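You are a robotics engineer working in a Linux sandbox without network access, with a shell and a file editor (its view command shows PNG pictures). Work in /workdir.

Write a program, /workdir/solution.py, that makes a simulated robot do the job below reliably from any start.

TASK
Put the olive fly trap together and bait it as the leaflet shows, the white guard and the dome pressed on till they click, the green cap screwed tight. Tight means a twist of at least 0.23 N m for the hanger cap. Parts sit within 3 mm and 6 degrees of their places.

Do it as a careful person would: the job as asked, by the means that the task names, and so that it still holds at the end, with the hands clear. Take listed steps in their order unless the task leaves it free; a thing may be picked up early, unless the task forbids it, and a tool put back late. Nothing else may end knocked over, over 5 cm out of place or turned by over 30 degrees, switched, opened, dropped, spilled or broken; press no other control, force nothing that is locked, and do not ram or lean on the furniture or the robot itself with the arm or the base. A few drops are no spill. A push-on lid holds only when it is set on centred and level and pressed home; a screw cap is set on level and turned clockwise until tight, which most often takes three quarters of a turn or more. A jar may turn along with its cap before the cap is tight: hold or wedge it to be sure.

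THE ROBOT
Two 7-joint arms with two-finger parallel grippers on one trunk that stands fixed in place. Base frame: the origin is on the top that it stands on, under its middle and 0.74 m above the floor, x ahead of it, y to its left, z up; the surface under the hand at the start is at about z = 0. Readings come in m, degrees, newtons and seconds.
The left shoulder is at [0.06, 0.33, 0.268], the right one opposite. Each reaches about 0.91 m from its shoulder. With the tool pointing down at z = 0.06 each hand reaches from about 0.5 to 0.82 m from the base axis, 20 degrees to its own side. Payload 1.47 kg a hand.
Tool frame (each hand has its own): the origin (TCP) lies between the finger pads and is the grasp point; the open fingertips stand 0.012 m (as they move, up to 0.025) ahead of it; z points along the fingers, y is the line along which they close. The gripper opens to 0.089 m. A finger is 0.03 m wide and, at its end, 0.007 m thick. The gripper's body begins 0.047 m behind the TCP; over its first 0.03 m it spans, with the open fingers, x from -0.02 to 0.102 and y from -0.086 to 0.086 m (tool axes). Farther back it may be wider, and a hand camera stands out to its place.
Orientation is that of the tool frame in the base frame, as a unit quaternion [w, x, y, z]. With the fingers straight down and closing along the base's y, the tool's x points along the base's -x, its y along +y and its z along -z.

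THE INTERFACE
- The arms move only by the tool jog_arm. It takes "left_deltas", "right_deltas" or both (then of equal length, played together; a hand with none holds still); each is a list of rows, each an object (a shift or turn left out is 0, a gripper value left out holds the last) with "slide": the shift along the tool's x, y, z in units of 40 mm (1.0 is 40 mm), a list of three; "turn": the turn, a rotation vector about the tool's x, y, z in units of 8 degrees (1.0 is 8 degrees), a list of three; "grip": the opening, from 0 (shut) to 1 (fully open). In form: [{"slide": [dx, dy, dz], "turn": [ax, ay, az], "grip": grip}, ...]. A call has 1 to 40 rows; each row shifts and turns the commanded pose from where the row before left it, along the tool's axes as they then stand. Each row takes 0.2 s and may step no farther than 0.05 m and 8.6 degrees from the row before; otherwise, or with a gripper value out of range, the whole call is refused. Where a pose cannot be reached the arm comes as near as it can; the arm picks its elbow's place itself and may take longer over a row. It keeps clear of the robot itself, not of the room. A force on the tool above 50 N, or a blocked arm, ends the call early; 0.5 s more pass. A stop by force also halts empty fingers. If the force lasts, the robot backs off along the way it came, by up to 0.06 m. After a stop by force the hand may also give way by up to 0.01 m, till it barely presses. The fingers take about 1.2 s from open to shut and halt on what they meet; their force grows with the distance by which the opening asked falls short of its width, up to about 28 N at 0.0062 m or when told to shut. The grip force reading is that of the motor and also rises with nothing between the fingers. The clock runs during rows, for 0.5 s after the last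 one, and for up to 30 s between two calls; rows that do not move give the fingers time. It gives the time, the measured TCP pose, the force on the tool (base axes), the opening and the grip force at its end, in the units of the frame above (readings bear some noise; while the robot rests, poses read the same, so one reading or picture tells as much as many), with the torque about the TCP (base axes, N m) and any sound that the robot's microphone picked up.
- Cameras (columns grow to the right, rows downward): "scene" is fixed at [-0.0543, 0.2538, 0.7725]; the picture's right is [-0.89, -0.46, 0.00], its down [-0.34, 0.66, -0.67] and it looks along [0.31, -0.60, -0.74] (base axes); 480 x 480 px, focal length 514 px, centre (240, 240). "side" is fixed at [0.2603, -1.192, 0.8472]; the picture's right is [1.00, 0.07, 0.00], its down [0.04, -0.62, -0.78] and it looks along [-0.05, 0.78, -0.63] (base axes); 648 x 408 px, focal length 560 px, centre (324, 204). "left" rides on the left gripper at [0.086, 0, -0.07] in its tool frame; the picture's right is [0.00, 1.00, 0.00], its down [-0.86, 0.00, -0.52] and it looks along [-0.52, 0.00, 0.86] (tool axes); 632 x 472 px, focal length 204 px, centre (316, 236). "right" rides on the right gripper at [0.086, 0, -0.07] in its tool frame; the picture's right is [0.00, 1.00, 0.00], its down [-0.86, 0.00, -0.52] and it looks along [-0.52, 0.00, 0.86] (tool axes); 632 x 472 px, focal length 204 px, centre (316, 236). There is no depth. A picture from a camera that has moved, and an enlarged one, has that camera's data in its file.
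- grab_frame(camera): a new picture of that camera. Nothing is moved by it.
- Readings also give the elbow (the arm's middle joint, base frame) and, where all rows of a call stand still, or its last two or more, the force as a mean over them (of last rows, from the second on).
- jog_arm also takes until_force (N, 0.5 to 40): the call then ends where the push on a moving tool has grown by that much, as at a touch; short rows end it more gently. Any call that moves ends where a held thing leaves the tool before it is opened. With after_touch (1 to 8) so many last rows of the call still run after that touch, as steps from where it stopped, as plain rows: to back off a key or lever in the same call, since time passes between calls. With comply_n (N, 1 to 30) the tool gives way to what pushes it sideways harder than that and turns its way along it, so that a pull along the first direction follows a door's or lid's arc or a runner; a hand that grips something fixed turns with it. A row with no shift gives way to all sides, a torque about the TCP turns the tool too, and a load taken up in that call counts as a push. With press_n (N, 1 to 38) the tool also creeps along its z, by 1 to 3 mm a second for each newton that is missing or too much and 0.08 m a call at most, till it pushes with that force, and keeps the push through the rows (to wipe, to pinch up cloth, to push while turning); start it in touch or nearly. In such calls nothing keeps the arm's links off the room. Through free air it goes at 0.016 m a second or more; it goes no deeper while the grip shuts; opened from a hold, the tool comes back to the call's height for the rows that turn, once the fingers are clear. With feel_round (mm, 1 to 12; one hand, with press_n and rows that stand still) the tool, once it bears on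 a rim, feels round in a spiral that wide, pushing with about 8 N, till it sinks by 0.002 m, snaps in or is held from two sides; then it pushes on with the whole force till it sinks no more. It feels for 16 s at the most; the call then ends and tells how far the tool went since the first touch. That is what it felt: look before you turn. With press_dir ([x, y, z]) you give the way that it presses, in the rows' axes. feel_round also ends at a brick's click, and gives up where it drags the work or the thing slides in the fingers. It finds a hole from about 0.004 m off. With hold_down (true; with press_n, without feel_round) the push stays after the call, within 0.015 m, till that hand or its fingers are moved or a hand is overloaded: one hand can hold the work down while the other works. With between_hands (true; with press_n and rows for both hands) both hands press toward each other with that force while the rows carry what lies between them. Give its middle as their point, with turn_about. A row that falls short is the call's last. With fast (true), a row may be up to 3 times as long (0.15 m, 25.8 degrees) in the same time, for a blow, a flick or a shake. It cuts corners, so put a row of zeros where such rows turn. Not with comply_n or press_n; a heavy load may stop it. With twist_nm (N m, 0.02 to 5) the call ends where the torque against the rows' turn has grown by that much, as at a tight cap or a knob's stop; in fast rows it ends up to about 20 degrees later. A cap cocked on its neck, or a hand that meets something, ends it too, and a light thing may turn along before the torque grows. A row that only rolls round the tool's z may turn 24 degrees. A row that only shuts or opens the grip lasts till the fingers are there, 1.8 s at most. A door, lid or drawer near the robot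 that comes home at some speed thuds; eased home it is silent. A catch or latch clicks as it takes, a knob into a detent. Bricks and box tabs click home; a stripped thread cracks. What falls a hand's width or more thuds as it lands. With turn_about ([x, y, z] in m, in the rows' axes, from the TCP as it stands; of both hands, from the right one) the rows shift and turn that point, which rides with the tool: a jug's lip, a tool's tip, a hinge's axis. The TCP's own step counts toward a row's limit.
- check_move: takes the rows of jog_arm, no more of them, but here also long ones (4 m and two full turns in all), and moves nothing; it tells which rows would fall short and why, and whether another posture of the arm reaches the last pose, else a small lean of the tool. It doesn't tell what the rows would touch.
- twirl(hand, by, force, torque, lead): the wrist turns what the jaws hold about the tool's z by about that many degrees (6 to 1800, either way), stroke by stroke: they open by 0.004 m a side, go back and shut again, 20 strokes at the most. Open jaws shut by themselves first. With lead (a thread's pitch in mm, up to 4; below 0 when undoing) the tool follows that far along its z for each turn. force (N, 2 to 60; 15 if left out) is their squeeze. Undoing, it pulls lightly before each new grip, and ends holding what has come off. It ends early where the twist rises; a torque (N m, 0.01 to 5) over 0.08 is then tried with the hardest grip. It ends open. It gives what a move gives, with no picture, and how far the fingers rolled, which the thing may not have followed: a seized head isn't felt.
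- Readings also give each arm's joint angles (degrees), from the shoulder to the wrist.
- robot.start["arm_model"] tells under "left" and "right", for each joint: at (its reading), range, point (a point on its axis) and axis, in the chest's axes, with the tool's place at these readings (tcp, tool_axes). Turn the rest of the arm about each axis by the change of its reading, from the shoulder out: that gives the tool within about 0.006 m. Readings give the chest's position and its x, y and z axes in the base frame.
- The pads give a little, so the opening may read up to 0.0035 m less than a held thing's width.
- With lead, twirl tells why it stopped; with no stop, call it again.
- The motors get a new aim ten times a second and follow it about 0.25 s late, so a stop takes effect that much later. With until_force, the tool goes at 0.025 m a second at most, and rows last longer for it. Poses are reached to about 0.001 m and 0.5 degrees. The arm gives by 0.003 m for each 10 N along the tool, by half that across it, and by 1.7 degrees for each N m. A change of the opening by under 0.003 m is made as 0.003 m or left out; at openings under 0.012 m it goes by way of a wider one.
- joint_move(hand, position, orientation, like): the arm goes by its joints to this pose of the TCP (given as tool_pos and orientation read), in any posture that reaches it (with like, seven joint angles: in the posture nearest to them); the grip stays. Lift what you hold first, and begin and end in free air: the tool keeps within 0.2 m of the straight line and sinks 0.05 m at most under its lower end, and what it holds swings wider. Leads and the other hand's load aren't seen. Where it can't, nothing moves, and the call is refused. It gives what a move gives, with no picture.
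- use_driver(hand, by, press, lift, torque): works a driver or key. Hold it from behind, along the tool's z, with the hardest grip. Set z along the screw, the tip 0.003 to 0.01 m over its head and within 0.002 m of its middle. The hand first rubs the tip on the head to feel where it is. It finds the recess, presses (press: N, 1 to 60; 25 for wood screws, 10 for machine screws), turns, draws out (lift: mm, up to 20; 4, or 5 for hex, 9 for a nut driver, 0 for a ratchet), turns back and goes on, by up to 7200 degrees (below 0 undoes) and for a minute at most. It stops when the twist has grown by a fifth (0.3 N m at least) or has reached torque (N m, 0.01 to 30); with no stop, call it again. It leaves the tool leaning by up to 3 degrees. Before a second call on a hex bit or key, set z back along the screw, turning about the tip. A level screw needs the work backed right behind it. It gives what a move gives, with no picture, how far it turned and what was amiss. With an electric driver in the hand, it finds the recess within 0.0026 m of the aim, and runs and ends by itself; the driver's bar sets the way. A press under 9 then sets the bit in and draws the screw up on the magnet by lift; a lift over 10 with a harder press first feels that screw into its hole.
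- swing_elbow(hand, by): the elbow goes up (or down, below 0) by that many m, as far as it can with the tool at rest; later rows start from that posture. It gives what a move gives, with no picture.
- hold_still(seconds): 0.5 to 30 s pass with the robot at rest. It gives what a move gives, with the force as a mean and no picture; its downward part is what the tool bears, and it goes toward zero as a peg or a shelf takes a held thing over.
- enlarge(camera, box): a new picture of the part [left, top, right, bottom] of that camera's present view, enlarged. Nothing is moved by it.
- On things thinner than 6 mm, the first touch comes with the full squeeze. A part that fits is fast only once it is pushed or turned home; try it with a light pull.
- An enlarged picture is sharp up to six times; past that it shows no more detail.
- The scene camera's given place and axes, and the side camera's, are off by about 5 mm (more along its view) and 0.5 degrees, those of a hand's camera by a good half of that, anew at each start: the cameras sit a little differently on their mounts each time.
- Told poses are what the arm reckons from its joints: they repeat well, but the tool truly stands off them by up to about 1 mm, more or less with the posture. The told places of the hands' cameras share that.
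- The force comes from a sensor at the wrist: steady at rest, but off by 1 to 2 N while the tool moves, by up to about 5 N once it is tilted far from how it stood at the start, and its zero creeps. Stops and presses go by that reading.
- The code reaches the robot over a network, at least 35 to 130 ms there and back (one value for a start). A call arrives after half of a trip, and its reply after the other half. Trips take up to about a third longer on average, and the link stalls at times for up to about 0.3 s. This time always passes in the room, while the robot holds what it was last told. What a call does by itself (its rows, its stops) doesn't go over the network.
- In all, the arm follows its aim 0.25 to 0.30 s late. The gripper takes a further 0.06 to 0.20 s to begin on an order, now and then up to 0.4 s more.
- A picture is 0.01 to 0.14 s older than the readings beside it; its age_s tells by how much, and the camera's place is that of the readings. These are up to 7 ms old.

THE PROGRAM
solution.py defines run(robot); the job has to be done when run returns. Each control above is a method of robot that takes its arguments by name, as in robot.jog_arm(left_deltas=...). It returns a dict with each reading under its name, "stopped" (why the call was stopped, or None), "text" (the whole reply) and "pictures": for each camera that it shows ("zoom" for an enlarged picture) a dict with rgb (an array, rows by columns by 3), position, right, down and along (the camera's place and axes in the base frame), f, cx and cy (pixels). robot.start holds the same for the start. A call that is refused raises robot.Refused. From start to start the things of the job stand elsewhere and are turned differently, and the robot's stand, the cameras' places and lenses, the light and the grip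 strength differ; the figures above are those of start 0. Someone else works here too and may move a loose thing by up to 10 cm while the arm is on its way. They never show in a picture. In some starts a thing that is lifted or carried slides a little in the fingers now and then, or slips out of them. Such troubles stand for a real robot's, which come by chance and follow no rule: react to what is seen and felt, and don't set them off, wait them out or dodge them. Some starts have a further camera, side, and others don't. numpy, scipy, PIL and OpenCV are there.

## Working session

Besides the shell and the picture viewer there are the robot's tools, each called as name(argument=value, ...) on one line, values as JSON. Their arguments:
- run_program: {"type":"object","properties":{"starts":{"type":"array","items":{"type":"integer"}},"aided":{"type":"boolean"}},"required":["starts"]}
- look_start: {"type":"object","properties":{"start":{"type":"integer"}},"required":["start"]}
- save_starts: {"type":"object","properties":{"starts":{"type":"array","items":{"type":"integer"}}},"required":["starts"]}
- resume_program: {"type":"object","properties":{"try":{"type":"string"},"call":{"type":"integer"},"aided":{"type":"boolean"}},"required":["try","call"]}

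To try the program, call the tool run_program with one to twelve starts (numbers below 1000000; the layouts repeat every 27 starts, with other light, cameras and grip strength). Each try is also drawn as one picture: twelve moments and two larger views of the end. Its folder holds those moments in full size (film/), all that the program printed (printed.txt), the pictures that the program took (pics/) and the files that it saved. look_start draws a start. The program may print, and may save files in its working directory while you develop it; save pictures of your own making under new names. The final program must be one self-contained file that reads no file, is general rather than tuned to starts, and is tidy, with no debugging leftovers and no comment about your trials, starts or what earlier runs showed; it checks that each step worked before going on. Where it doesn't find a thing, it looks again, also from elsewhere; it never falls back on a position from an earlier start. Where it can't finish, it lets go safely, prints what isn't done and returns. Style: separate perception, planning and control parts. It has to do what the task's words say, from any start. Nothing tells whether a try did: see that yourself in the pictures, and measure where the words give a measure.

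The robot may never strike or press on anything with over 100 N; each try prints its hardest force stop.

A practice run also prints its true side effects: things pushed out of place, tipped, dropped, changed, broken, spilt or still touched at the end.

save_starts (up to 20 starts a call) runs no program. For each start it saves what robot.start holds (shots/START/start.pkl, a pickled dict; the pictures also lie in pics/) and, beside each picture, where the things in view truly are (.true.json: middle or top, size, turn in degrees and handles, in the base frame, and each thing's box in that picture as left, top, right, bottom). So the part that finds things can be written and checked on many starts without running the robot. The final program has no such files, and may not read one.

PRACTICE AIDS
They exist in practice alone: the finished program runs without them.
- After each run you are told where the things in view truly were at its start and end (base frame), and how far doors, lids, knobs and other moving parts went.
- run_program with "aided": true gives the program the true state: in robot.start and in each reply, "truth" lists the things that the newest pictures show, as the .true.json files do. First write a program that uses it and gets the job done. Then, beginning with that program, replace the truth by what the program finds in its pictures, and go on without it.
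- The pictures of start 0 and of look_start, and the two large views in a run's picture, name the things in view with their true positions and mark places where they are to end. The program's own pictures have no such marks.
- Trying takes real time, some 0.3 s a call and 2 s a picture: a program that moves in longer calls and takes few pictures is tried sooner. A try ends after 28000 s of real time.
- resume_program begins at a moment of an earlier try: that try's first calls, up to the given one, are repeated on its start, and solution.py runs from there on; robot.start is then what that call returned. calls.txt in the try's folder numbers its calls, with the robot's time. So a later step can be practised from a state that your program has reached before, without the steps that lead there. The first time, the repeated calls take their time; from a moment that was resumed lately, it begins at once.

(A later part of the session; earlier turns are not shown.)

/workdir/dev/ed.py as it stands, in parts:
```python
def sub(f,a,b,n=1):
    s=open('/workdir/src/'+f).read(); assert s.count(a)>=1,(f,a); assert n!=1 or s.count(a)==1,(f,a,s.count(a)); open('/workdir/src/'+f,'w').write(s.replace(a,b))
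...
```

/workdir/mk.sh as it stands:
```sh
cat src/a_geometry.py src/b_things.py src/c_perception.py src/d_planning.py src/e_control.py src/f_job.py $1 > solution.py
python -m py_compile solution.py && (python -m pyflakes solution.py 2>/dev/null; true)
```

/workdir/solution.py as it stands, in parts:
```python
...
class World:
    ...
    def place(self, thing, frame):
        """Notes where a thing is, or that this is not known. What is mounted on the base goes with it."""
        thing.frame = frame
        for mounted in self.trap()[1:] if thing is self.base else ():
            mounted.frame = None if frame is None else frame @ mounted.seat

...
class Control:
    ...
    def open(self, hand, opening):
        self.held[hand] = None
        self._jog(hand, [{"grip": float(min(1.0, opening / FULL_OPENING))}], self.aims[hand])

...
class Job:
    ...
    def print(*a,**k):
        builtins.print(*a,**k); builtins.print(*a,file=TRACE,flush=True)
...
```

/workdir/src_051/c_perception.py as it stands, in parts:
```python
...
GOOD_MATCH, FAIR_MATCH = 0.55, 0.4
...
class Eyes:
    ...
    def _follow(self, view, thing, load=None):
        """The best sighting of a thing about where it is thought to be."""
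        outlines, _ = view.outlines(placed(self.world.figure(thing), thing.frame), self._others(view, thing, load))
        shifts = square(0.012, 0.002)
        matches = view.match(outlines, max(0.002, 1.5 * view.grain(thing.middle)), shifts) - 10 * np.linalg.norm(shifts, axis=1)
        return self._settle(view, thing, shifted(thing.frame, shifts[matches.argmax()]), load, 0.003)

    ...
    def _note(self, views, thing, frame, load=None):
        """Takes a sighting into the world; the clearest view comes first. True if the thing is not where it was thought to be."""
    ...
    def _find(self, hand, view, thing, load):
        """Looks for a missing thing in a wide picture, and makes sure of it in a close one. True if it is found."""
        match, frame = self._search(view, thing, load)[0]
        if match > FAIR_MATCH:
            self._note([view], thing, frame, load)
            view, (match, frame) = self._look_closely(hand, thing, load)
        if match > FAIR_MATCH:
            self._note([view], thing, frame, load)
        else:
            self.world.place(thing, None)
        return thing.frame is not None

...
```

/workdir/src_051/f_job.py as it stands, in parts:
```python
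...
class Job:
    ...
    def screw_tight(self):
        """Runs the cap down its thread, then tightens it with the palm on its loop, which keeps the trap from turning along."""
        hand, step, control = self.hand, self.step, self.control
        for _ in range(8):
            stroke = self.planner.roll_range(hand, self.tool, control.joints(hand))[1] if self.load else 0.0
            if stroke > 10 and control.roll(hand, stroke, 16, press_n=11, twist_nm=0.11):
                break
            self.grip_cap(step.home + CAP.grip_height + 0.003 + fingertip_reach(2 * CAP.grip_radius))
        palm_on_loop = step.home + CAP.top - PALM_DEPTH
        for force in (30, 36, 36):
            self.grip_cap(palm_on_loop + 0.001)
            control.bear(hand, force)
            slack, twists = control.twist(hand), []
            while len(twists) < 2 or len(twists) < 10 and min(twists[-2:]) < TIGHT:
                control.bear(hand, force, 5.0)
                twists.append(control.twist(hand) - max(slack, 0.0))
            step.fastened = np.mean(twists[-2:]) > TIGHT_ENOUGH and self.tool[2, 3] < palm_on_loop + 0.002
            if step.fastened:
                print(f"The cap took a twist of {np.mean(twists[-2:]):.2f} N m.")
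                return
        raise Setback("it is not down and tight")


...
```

```bash
cd /workdir && awk '/#53/{f=1} f' runs/051_start88/trace.txt | cut -c1-135 | grep -v "open<\|grip_cap<scr.*w6[01]" | tail -75
```

```text
     #53 refine hanger cap -> None  hanger cap [0.3, 0.4, 0.0] turn 1
   419.2 r shut<pick<take_something     p[374.3, -530.1, 36.7] y -77 l-20 w49.9 F[0.5, 0.2, 1.1] Tz0.03 q3 -2 q6 49 q7 -155  
   424.3 r set_down<bring<mount         p[338.5, -281.8, 54.5] y -77 l 40 w49.9 F[1.1, 0.2, -0.3] Tz-0.08 q3 61 q6 52 q7 -32  
     #54 hold hanger cap -> CHANGED [-6.5, -0.0, 7.8] lean 0  
   427.2 r feel_down<release<set_down   p[338.9, -281.7, 38.9] y -77 l 40 w49.9 F[0.9, 0.6, 0.0] Tz-0.05 q3 60 q6 54 q7 -25 stopped in 
   430.3 r back_off<release<set_down    p[327.1, -238.9, 92.1] y -76 l 40 w62.3 F[0.5, 0.5, -0.3] Tz-0.06 q3 61 q6 57 q7 -41  
   432.8 r lift_to<back_off<release     p[326.7, -239.7, 209.7] y -77 l 40 w62.3 F[0.5, 0.6, -0.1] Tz-0.05 q3 46 q6 72 q7 -64  
   434.3 r lift_to<leap<rest            p[327.2, -239.3, 250.5] y -77 l 40 w62.3 F[0.5, 0.1, -0.3] Tz-0.04 q3 43 q6 78 q7 -68  
   437.3 r leap<rest<use                p[180.0, -658.3, 350.2] y-250 l  0 w62.3 F[0.4, 0.2, 0.5] Tz0.01 q3 -2 q6 84 q7 1  
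   438.3 l leap<way_to_grasp<take_something p[173.1, 640.4, 349.4] y-110 l  0 w28.1 F[0.1, 0.2, 0.0] Tz0.00 q3 -2 q6 85 q7 1  
   441.4 l leap<way_to_grasp<take_something p[292.8, 96.0, 349.9] y-225 l  0 w28.1 F[0.0, -0.1, -0.1] Tz0.00 q3 1 q6 85 q7 -0  
   443.9 l leap<way_to_grasp<take_something p[340.3, -289.5, 199.6] y  60 l  0 w28.1 F[0.3, -0.3, -0.1] Tz0.00 q3 2 q6 82 q7 -54  
   446.6 l pick<take_something<bring    p[340.6, -289.3, 199.7] y  60 l  0 w68.1 F[0.1, 0.0, -0.3] Tz0.00 q3 2 q6 81 q7 -54  
     #55 glance  -> True  hanger cap [-5.1, 29.4, 0.0] turn 103
hanger cap: things are not where they were
   449.4 l lift_to<back_off<regain      p[340.3, -289.1, 209.4] y  60 l  0 w68.1 F[0.1, -0.1, -0.2] Tz0.00 q3 2 q6 83 q7 -54  
   451.6 l pick<take_something<bring    p[335.2, -259.7, 199.8] y  60 l  0 w68.1 F[0.2, 0.4, -0.1] Tz0.00 q3 2 q6 75 q7 -54  
     #57 glance  -> False  
   453.5 l pick<take_something<bring    p[335.2, -260.1, 93.9] y  60 l  0 w68.1 F[0.3, 0.0, 0.3] Tz0.00 q3 1 q6 60 q7 -54  
     #58 watch hanger cap -> False  hanger cap [-0.2, -0.0, 0.0] turn 0
   454.6 l pick<take_something<bring    p[335.6, -260.6, 87.8] y  60 l  0 w68.1 F[0.0, -0.1, -0.1] Tz0.01 q3 1 q6 60 q7 -54  
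   458.1 l feel_down<pick<take_something p[335.3, -260.4, 34.4] y  60 l  0 w68.1 F[0.1, 0.1, 0.1] Tz0.01 q3 1 q6 54 q7 -54  
     #59 refine hanger cap -> None  hanger cap [0.3, -0.3, 0.0] turn 0
   460.3 l shut<pick<take_something     p[335.3, -260.4, 34.7] y  60 l  0 w50.4 F[-0.1, 0.1, 0.2] Tz0.01 q3 1 q6 54 q7 -54  
   465.5 l line_up<insert<bring         p[180.0, -136.4, 206.5] y-180 l  0 w50.4 F[-0.2, 0.2, 0.0] Tz0.01 q3 -12 q6 60 q7 74  
     #60 hold hanger cap -> same  
     #61 watch base -> False  base [0.0, 0.0, 0.0] turn 0
   466.8 l line_up<insert<bring         p[180.3, -136.4, 206.2] y-180 l  0 w50.4 F[-0.1, 0.0, -0.4] Tz0.01 q3 -13 q6 60 q7 74  
   468.4 l weigh<insert<bring           p[180.3, -136.4, 206.2] y-180 l  0 w50.4 F[0.1, 0.0, -0.3] Tz0.01 q3 -13 q6 60 q7 74  
   470.5 l feel_down<insert<bring       p[180.0, -136.4, 181.7] y-180 l -0 w50.4 F[0.2, 0.0, -0.2] Tz0.01 q3 -12 q6 56 q7 75  
   471.8 l feel_down<insert<bring       p[180.1, -136.3, 178.4] y-180 l -0 w50.4 F[-0.3, 0.3, -0.2] Tz0.00 q3 -12 q6 55 q7 75  
   473.8 l feel_down<insert<bring       p[180.2, -136.4, 169.0] y-180 l -0 w50.4 F[-0.2, -0.1, -2.0] Tz0.00 q3 -12 q6 54 q7 75 stopped 
   476.1 l roll<screw_tight<mount       p[180.6, -139.1, 165.9] y-265 l -0 w50.4 F[-0.5, 1.8, 9.7] Tz0.04 q3 -4 q6 53 q7 -10  
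   483.3 l shut<grip_cap<screw_tight    p[180.1, -139.7, 163.6] y-155 l  0 w50.4 F[0.0, 0.0, 0.3] Tz0.01 q3 -6 q6 53 q7 100  
   485.8 l roll<screw_tight<mount       p[181.1, -140.9, 162.6] y-265 l -1 w50.4 F[0.5, 0.5, 9.0] Tz0.05 q3 3 q6 53 q7 -9  
   493.0 l shut<grip_cap<screw_tight    p[181.5, -140.6, 163.6] y-156 l  0 w49.9 F[0.0, -0.4, 0.3] Tz0.01 q3 -0 q6 53 q7 99  
   495.1 l roll<screw_tight<mount       p[181.1, -143.6, 163.0] y-265 l -1 w49.9 F[-1.7, -0.2, 10.2] Tz0.04 q3 9 q6 53 q7 -9  
   502.1 l shut<grip_cap<screw_tight    p[180.8, -144.2, 163.9] y-157 l -0 w49.9 F[0.3, 0.1, 0.1] Tz0.00 q3 5 q6 54 q7 100  
   504.6 l roll<screw_tight<mount       p[182.5, -146.6, 163.1] y-266 l -0 w49.9 F[2.3, 1.6, 11.4] Tz0.04 q3 15 q6 53 q7 -9  
   512.3 l shut<grip_cap<screw_tight    p[182.8, -146.8, 164.2] y-158 l -0 w50.4 F[0.1, 0.0, -0.1] Tz0.02 q3 9 q6 54 q7 100  
   514.4 l roll<screw_tight<mount       p[182.8, -149.8, 163.5] y-267 l -1 w50.4 F[-2.1, -0.1, 10.6] Tz0.05 q3 19 q6 53 q7 -9  
   521.6 l shut<grip_cap<screw_tight    p[183.2, -150.3, 164.3] y-159 l  0 w50.4 F[0.2, -0.4, 0.1] Tz0.01 q3 13 q6 54 q7 99  
   523.7 l roll<screw_tight<mount       p[182.8, -152.4, 163.5] y-258 l -0 w50.4 F[-2.0, 0.0, 9.9] Tz0.05 q3 22 q6 54 q7 1  
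   530.7 l shut<grip_cap<screw_tight    p[183.0, -152.7, 163.8] y-159 l  0 w49.9 F[0.0, 0.1, 0.1] Tz0.01 q3 15 q6 54 q7 99  
   533.2 l roll<screw_tight<mount       p[181.6, -157.1, 163.1] y-258 l -0 w49.9 F[-2.5, -0.3, 11.7] Tz0.06 q3 25 q6 54 q7 2  
   540.6 l shut<grip_cap<screw_tight    p[181.6, -157.5, 164.4] y-160 l -0 w49.9 F[-0.2, -0.2, 0.2] Tz0.00 q3 17 q6 55 q7 99  
   543.0 l roll<screw_tight<mount       p[181.9, -159.9, 164.3] y-239 l -0 w49.9 F[-0.4, 0.6, 0.5] Tz0.01 q3 26 q6 54 q7 21 stopped in 
   550.6 l shut<grip_cap<screw_tight    p[181.7, -159.9, 144.8] y-160 l -0 w49.7 F[0.1, -0.2, -0.1] Tz0.01 q3 19 q6 52 q7 100  
   552.9 l bear<screw_tight<mount       p[183.0, -164.6, 144.3] y-160 l -0 w49.9 F[-2.4, 7.9, 30.1] Tz0.03 q3 19 q6 51 q7 100  
   554.6 l bear<screw_tight<mount       p[183.7, -166.2, 144.3] y-164 l -0 w49.9 F[-0.3, 4.6, 30.0] Tz0.26 q3 19 q6 51 q7 96  
   556.3 l bear<screw_tight<mount       p[183.4, -167.7, 144.4] y-169 l -0 w49.9 F[-0.7, 2.5, 30.4] Tz0.38 q3 20 q6 51 q7 91  
   558.0 l bear<screw_tight<mount       p[183.1, -168.2, 144.3] y-174 l -0 w49.9 F[-1.5, 0.1, 29.9] Tz0.37 q3 20 q6 51 q7 87  
The cap took a twist of 0.34 N m.
   562.4 l mount                        p[182.0, -161.9, 225.1] y-175 l -0 w62.1 F[-0.1, 0.0, -0.4] Tz0.01 q3 22 q6 64 q7 84  
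     #62 sits hanger cap -> True  base [-1.9, 6.6, 0.0] turn 0
   563.9 l lift_to<leap<rest            p[181.8, -161.9, 249.7] y-175 l -0 w62.1 F[-0.2, -0.2, -0.1] Tz0.01 q3 22 q6 68 q7 84  
   567.3 l leap<rest<withdraw           p[179.2, 658.8, 349.9] y-110 l  0 w62.1 F[0.0, -0.5, -0.2] Tz0.01 q3 -2 q6 84 q7 1  
The trap is put together and baited.
real 1046 cpu 62 pictures 63
```

```bash
cd /workdir && cat > /tmp/e.py <<'E'
exec(open('dev/ed.py').read())
sub('c_perception.py','''        if match > FAIR_MATCH:
            self._note([view], base, frame)
        match, frame = self._follow(view, thing)''','''        if match > FAIR_MATCH:
            self.world.place(base, frame)
        match, frame = self._follow(view, thing)''')
sub('f_job.py','for _ in range(8):\n            stroke','for _ in range(14):\n            stroke')
E
python /tmp/e.py; sh mk.sh; for n in 100 110 120 130 140; do echo $n $(awk -v n=$n 'length>n' solution.py | wc -l); done; which black yapf autopep8 ruff flake8 pylint; python - <<'E'
import ast,re,collections
s=open('/workdir/solution.py').read(); t=ast.parse(s)
defs=[n.name for n in ast.walk(t) if isinstance(n,(ast.FunctionDef,ast.ClassDef))]
names=[x.id for n in ast.walk(t) if isinstance(n,ast.Assign) for tg in n.targets for x in ast.walk(tg) if isinstance(x,ast.Name) and x.id.isupper()]
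attrs=[x.attr for n in ast.walk(t) if isinstance(n,ast.Assign) for tg in n.targets for x in ast.walk(tg) if isinstance(x,ast.Attribute) and isinstance(x.ctx,ast.Store)]
loads=collections.Counter([n.id for n in ast.walk(t) if isinstance(n,ast.Name) and isinstance(n.ctx,ast.Load)]+[n.attr for n in ast.walk(t) if isinstance(n,ast.Attribute) and isinstance(n.ctx,ast.Load)])
al=collections.Counter([n.attr for n in ast.walk(t) if isinstance(n,ast.Attribute) and isinstance(n.ctx,ast.Load)])
print('unused',[d for d in set(defs+names) if not loads[d]],[a for a in set(attrs) if not al[a]])
for f in ast.walk(t):
    if isinstance(f,ast.FunctionDef):
        st={n.id for n in ast.walk(f) if isinstance(n,ast.Name) and isinstance(n.ctx,ast.Store)}|{a.arg for a in f.args.args}
        ld={n.id for n in ast.walk(f) if isinstance(n,ast.Name) and isinstance(n.ctx,ast.Load)}
        u=st-ld-{'_'}
        if u: print(f.name,u)
E
awk 'length>120{print FILENAME":"FNR": "$0}' src/*.py | sed 's/src\///; s/_[a-z]*.py//'
```

```text
100 360
110 224
120 106
130 42
140 9
unused ['__init__'] []
distance {'self'}
first_hit {'self'}
a:123:     spheres += [(0.005, 0, -0.075, 0.028), (0, 0, -0.145, 0.045), (-0.043, 0, -0.093, 0.021), (-0.043, 0, -0.115, 0.021),
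a:148:         table = [(0, p[0] - 0.09 * UP, 0.050), (0, p[0] - 0.03 * UP - 0.02 * a[1], 0.058), (0, p[0] - 0.015 * a[1], 0.058),
a:191:             slopes = np.concatenate([np.cross(axes, tool[:, None, :3, 3] - points), 0.2 * axes], axis=2) * weights[:, None]
b:14:     perches: how it may lie when it has fallen onto the base: how far from the middle, on what height, with what tilt outward.
b:47:         """How far along the way from the eye to each point the part is met (1: at the point); infinite where it is not."""
b:53:         a, b, c = (drifts ** 2).sum(-1) - flares ** 2, (offsets * drifts).sum(-1) - radii * flares, (offsets ** 2).sum(-1) - radii ** 2
b:72:             grazing = (r + (next_r - r) / (next_z - z) * (eye[2] - z)) / max(np.hypot(*eye[:2]), 1e-6) if next_z != z else 2
b:73:             for bearing in heading(eye) + np.degrees(np.arccos(grazing)) * np.array([-1, 1]) if abs(grazing) < 1 else ():
b:96:         place = carry(frame, self.middle) - self.height / 2 * np.sin(np.radians(tilt)) * level_direction(bearing) * (rest == 0)
b:108: DOME = Shape("dome", "white", [(0, 0), (67.3, 0), (67.3, 8.5), (63.3, 11), (56.3, 61.4), (47.4, 74.3), (19.3, 89), (19.3, 107.5), (0, 107.5)],
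b:118: CAP = Shape("hanger cap", "green", [(0, 0), (25.1, 0), (25.1, 38), (21.5, 40.5), (0, 40.5)], grip=(25, 12), waist=(25, 24),
b:120:             hub=16, lying_tilts=(90, 130), rights_from=30, perches=[(4, 139, 0), (7, 135, 10), (11, 134, 20), (16, 133, 30)])
b:217:             shifted(thing.shape.resting(centre + distance * level_direction(bearing), tilted(bearing, tilt)), floor * UP)
b:224:         return frame[2, 3] > (0.001 if thing.shape is DOME else 0.07) or self.in_bowl(thing, carry(frame, thing.shape.middle))
b:236:         gaps = [self.backdrop_gap(middle, 0.0)[0], sphere_gap(middle, 0.0, self.stand), *(other.distance(middle)[0] for other in others)]
b:253:         """Distance of points from the wall, the leaflet and the boxes, these taken as `sideways` wider than they are."""
b:260:         return np.min([np.maximum(leaflet, z - self.LEAFLET_HEIGHT), np.maximum(boxes, z - self.BOX_HEIGHT), wall], axis=0)
c:13:                          [(11.5, 44.65, 10.95), (-11.5, 44.65, 10.95)], [(-14.5, 44.65, 8), (-14.5, 44.65, -24)]]) / 1000
c:113:         seen &= self.world.backdrop_gap(self.eye + np.linspace(0.15, 0.85, 8)[:, None, None] * rays, 0.0).min(axis=0) > -0.005
c:117:         seen &= ~((chords > 0) & (along > 0) & (along - np.sqrt(np.abs(chords)) < np.linalg.norm(rays, axis=1)[:, None])).any(axis=1)
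c:138:             shows = seen & self.sees(beyond) & ~self._backed_by(points, [other for other in others if other[0].colour == colour])
c:155:             inside, outside = (self.sample(colour, points + side * normals + shifts[:, None]) for side in (-depth, depth))
c:161:         """For points of the outlines: they, their normals, how far out from there their colour ends, and how clearly."""
c:166:             peaks = 6 + np.argmax((np.minimum(drops, 0.8 + 0.2 * drops) * (1 - 0.5 * (marks / reach) ** 2))[:, 6:-6], axis=1)
c:198:                 normals.append(across * np.sign(across @ (first / 2 + last / 2 - carry(self.tool, [0, side * 0.047, -0.005])))[:, None])
c:254:         """The clearest straight front of this width with its middle in a range: its x over World.ACROSS, infinite beside it."""
c:299:             half = size / size[1] * np.clip(lens["f"] * radius * np.linalg.norm(local) / depth ** 2, size[1] / 12, size[1] / 2)
c:301:             picture = self.robot.enlarge(camera=hand, box=np.r_[middle - half, middle + half].round().astype(int).tolist())["pictures"]["zoom"]
c:317:         return [(other.shape, other.frame) for other in self.world.known(skip)] + ([(load.thing.shape, view.tool @ load.hold)] if load else [])
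c:320:         """Fits a thing to the picture: by shifting it level if it stands, by turning it too if it lies, and freely if it is perched."""
c:323:         return view.fit(self.world.figure(thing), frame, self._others(view, thing, load), freedom, carry(frame, thing.shape.middle), reach)
c:329:         matches = view.match(outlines, max(0.002, 1.5 * view.grain(thing.middle)), shifts) - 10 * np.linalg.norm(shifts, axis=1)
c:336:         spots = spots[(self.world.backdrop_gap(spots, 0.0) > 0) & (view.eye[2] - spots[:, 2] > 0.2 * np.linalg.norm(spots - view.eye, axis=1))]
c:368:             guesses += best([guess for axis in axes for guess in best([best_on(place, axis) for place in places], 1)], 3)
c:369:         sightings = [Sighting(0.0, None)] + [Sighting(match - 0.04, frame) for match, frame in self._search_trap(view, thing, load)]
c:382:         """What speaks for the cap lying this way round: its loop shows past the one end, or its dark hollow at the other."""
c:390:         """What speaks for the guard turning its top to the camera: the six spokes show better at this end than at the far one."""
c:409:         tablets = np.nan_to_num(view.sample("brown", seats + circle(0.005, 12) + (BOWL_FLOOR + TABLET.height) * UP)).mean(axis=1)
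c:411:         rough = rings + 0.005 * np.cos(np.radians(yaws - before)) + (0.05 * tablets if self.world.tablets[0].mounted else 0)
c:417:         """Settles what a silhouette leaves open: which end of the guard or a lying cap is which, and how the base is turned."""
c:419:             evidence, flipped = self._loop_evidence if thing.shape is CAP else self._spoke_evidence, thing.shape.turned_over(frame)
c:427:         """Takes a sighting into the world; the clearest view comes first. True if the thing is not where it was thought to be."""
c:450:         world.box_front = np.minimum(*(wood.find(World.BOX_WIDTH, world.midline + np.array(beside)) for beside in ((-0.56, -0.38), (0.38, 0.56))))
c:474:         """Whether a picture shows clearly that a thing is not where it was. If it is there, its place is brought up to date."""
c:506:         """Looks in a wide picture for the things that are missing, and checks the other loose ones. True if any has moved."""
c:527:         """Takes a last look at a thing between the open fingers, for a small correction. A flat view tells too little."""
c:544:             shifts = grid(np.arange(-0.012, 0.013, 0.002), np.arange(-0.008, 0.023, 0.002))[..., :2].reshape(-1, 2) @ ways[:2, :3]
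c:549:                 matches = view.match(outlines, 0.002, shifts) * ramp(share, 0.1, 0.5) - 8 * np.linalg.norm(shifts * [2, 2, 1], axis=1)
c:550:                 guesses.append((matches.max() - 0.2 * np.tanh(5 * abs(swing)), swing, shifted(swung, shifts[matches.argmax()])))
d:7: Grasp = namedtuple("Grasp", "cost hand tool way_out width opening")  # way_out: the direction in which the hand backs off
d:58:     """Groups of leans at which to let go of a thing: best so that it stands, else so that it lies on its side, else as it was taken.
d:63:     leans = np.clip(upright - np.sign(upright) * np.arange(0, min(abs(upright), shape.rights_from) + 1, 15), *LEAN_RANGE)
d:65:     on_side = [lean for lean in sorted(range(-50, 41, 5), key=abs) for tilt in shape.lying_tilts[:1] if abs(tilt_at(hold, lean) - tilt) < 8]
d:81:     return pose(carry(seen, thing.shape.middle) * [1, 0, 1] - thing.shape.height / 2 * axis, axes_along(axis, seen[:3, 0]))
d:102:                                  np.column_stack([arms[other].link_centres(self.posture(other, rest))[0], arms[other].radii])])
d:156:         gripper = gripper[(gripper[:, 3] > 0.01) | (np.abs(gripper[:, 0]) > 0.01) & (gripper[:, 2] > gripper[:, 2].max() - 0.001)]
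d:159:         own = (np.linalg.norm(outer[:, :, None] - links[:, None, :6], axis=-1) - radii[:, None] - arm.radii[:6]).min(axis=(1, 2))
d:173:         """How good it is to come up to each pose in a straight line, with a free view. Where the hand has no room, the arm is not asked."""
d:178:         cost = 3 * penalty(room, 0.002, 0.025) + penalty(self.headroom(tools, spheres[spheres[:, 3] > 0.01]), 0.003, 0.012)
d:193:         for spare, slanted, awkward in ((0.018, False, 0.0), (0.018, True, 0.1), (0.008, False, 0.7), (0.008, True, 0.8)):
d:196:             free = (self.headroom(tools, self.body(width)) > 0.0002) & (self.room(tools, bulk) > 0.002) & (leaning | (not slanted))
d:200:                     cost = self._approach_cost(hand, tools[fit], opening, skip, ways_out[fit], roll_limit) + extra[hand][fit] + awkward
d:235:         extra = {hand: min(self._seating_cost(hand, load), 3.0) + penalty(-np.abs(axes[:, :, 1] @ axis), -0.14, 0) for hand in HANDS}
d:239:         """Grasps for a part that has fallen into the base, where the fingers only just fit between the funnel and the wall."""
d:245:             place = centre + (RING_SEAT - TABLET_OFFSET) * level_direction(bearing) + (tips + fingertip_reach(width)) * UP
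d:249:             tools = np.array([tool_for(pose([x, 0, fingertip_reach(width) - back], np.eye(3)), thing.middle, heading(thing.frame[:3, 2]) + flip, lean)
d:252:             extra = [abs(lean) / 60 + (x / 0.012) ** 2 - 100 * back + 2 * (not stands_up(shape, hold, release_leans(shape, hold, lean)[0][0]))
d:254:             extra += penalty(np.min([self.room(raised(tools, z), self.body(width + 0.007), [thing]) for z in (0, 0.01, 0.02)], axis=0), 0.0005, 0.004)
d:256:                 for cost, tool in zip(extra + self._approach_cost(hand, tools, width, [thing] + self.world.trap(), roll_limit=160), tools)
d:260:         """Grasps with which a thing can be put elsewhere on the table; those with which it can be stood up on the spot cost least."""
d:277:                 outlook = lies * penalty(last, -60, -25) if stands_up(shape, hold, last) else max(4.0, tilt_at(hold, last) / 12 - 4)
d:279:                 for cost, spot in self._pad_spots(width, axes, point[2] - floor, release, lift + shape.waist_height - floor):
d:289:         """Grasps by its two ends, for a thing that has rolled up against something and has no room for a finger beside it."""
d:305:         The pads may reach `depth` below the point as they take it, and should keep within `last_depth` as they let it go.
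d:309:         spots = np.array([(x, 0, tip - back) for x in np.arange(-0.011, 0.0111, 0.001) for back in np.arange(0.003, 0.022, 0.001)])
d:313:         cost = np.where((corners @ axes[2]).min(axis=1) > -depth, 2 * np.clip(1 - cover / 0.012, 0, 1) ** 2 + 100 * fall, np.inf)
d:325:         if abs(lean) > 10 or tilt_at(hold, lean) > 10 or tips[2] < shape.grip_height - 0.005 or np.hypot(*tips[:2]) > 0.011:
d:338:         """Spots on the table with room for what is held, and their costs: nearness counts, and distance from the shunned places."""
d:353:         return np.max([self.strain(hand, np.array([pose(spot + shift + z * UP, tool_axes(heading(spot - shoulder) + 180)) for spot in spots]))
d:357:         """How hard it would be to take a part that lies with its middle in each of these frames so that it can be stood up."""
d:374:             spot_costs += 2 * np.min([self._handiness(taker, spots, spread) + 1.5 * (taker not in takers) for taker in HANDS], axis=0)
d:383:                 tools += [at_height(tool_for(centred, spots[i], attitude(start)[0] + spin, lean), -lowest) for i in best]
d:395:         """Poses with the fingers `height` above a point, or `back` beyond it as the camera sees it; the easiest first."""
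d:404:         shifts = [0.07 * (np.cos(a) * tool[:3, 0] + np.sin(a) * tool[:3, 1]) for a in np.radians([180, 140, -140, 100, -100])]
d:415:         free = np.isfinite(self.strain(hand, tools, roll_limit=180)) & (self.room(tools, self.body(0.064), self.world.trap()) > 0.008)
d:422:         """Poses a little way off in free air, the likeliest first: an empty hand backs off along its fingers, a load goes straight up."""
d:427:         rooms = [self.room(np.array([shifted(tool, share * shift) for share in np.linspace(0, 1, 6)]), spheres) for shift in shifts]
d:431:         """Whether the empty hand keeps well clear of everything while the joints go evenly from one posture to another."""
d:460:             tools = np.array([pose([*(shoulder + radius * level_direction(bearing))[:2], 0], tool_axes(bearing + 180 + spin, lean))
d:464:             gaps = np.minimum(self.room(tools, spheres), sphere_gap(self._placed(tools, spheres), spheres[:, 3], self.world.stand))
d:474:         needed = np.maximum(np.maximum(0.02 - self.headroom(tools, spheres), floor), (cramped * (heights[:, None] + 0.012)).max(axis=0))
e:36:         kept = aim is not None and not reading.get("stopped") and np.abs((aim - self.tool(hand)) * [0.1, 0.1, 0.1, 1]).max() < 0.0018
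e:59:         return {"slide": (step[:3, 3] / 0.04).tolist(), "turn": (Rotation.from_matrix(step[:3, :3]).as_rotvec(degrees=True) / 8).tolist()}
e:73:             poses.append(pose(a[:3, 3] + share * (b[:3, 3] - a[:3, 3]), a[:3, :3] @ Rotation.from_rotvec(share * turns[i]).as_matrix()))
e:106:             reading = self.robot.joint_move(hand=hand, position=tool[:3, 3].tolist(), orientation=[w, x, y, z], like=posture.tolist())
f:121:         """Swings the empty hand to a high pose if that takes quite another posture, by way of easier poses if need be."""
f:220:         return [thing for thing in self.world.loose() if thing.frame is None and not (self.load and thing is self.load.thing)]
f:224:         return [thing for thing in self.missing() if thing in (self.world.base, self.step.thing) or thing not in self.sought]
f:278:         """Grasps in the order in which to try them: first those that lead straight to the seat, last those like ones tried before."""
f:283:             grasps = sorted((grasp._replace(cost=grasp.cost + 0.8 * sum(likeness(grasp, other) for other in before)) for grasp in grasps),
f:293:             yield from ranked([grasp for grasp in planner.seating_grasps(thing) if grasp.cost < 3.0 + len(step.tried)], 12)
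f:297:         """Gets the hand ready, and returns its route to a pose above the grasp; None if the robot cannot carry the grasp out."""
f:355:             for _, tool in self.planner.set_downs(self.hand, load, self.tool, leans, shunned, takers)[2 * self.stalls:90:3]:
f:395:             stops = planner.beside(hand, self.load, raised(tool, above)) if step.shape is DOME else [raised(tool, above)]
f:437:         """Returns to the trap after a setback, from another side each time, and makes sure that the part is still on it."""
f:484:         """Runs the cap down its thread, then tightens it with the palm on its loop, which keeps the trap from turning along."""which: no black in (/usr/local/sbin:/usr/local/bin:/usr/sbin:/usr/bin:/sbin:/bin)
which: no yapf in (/usr/local/sbin:/usr/local/bin:/usr/sbin:/usr/bin:/sbin:/bin)
which: no autopep8 in (/usr/local/sbin:/usr/local/bin:/usr/sbin:/usr/bin:/sbin:/bin)
which: no ruff in (/usr/local/sbin:/usr/local/bin:/usr/sbin:/usr/bin:/sbin:/bin)
which: no flake8 in (/usr/local/sbin:/usr/local/bin:/usr/sbin:/usr/bin:/sbin:/bin)
which: no pylint in (/usr/local/sbin:/usr/local/bin:/usr/sbin:/usr/bin:/sbin:/bin)
```

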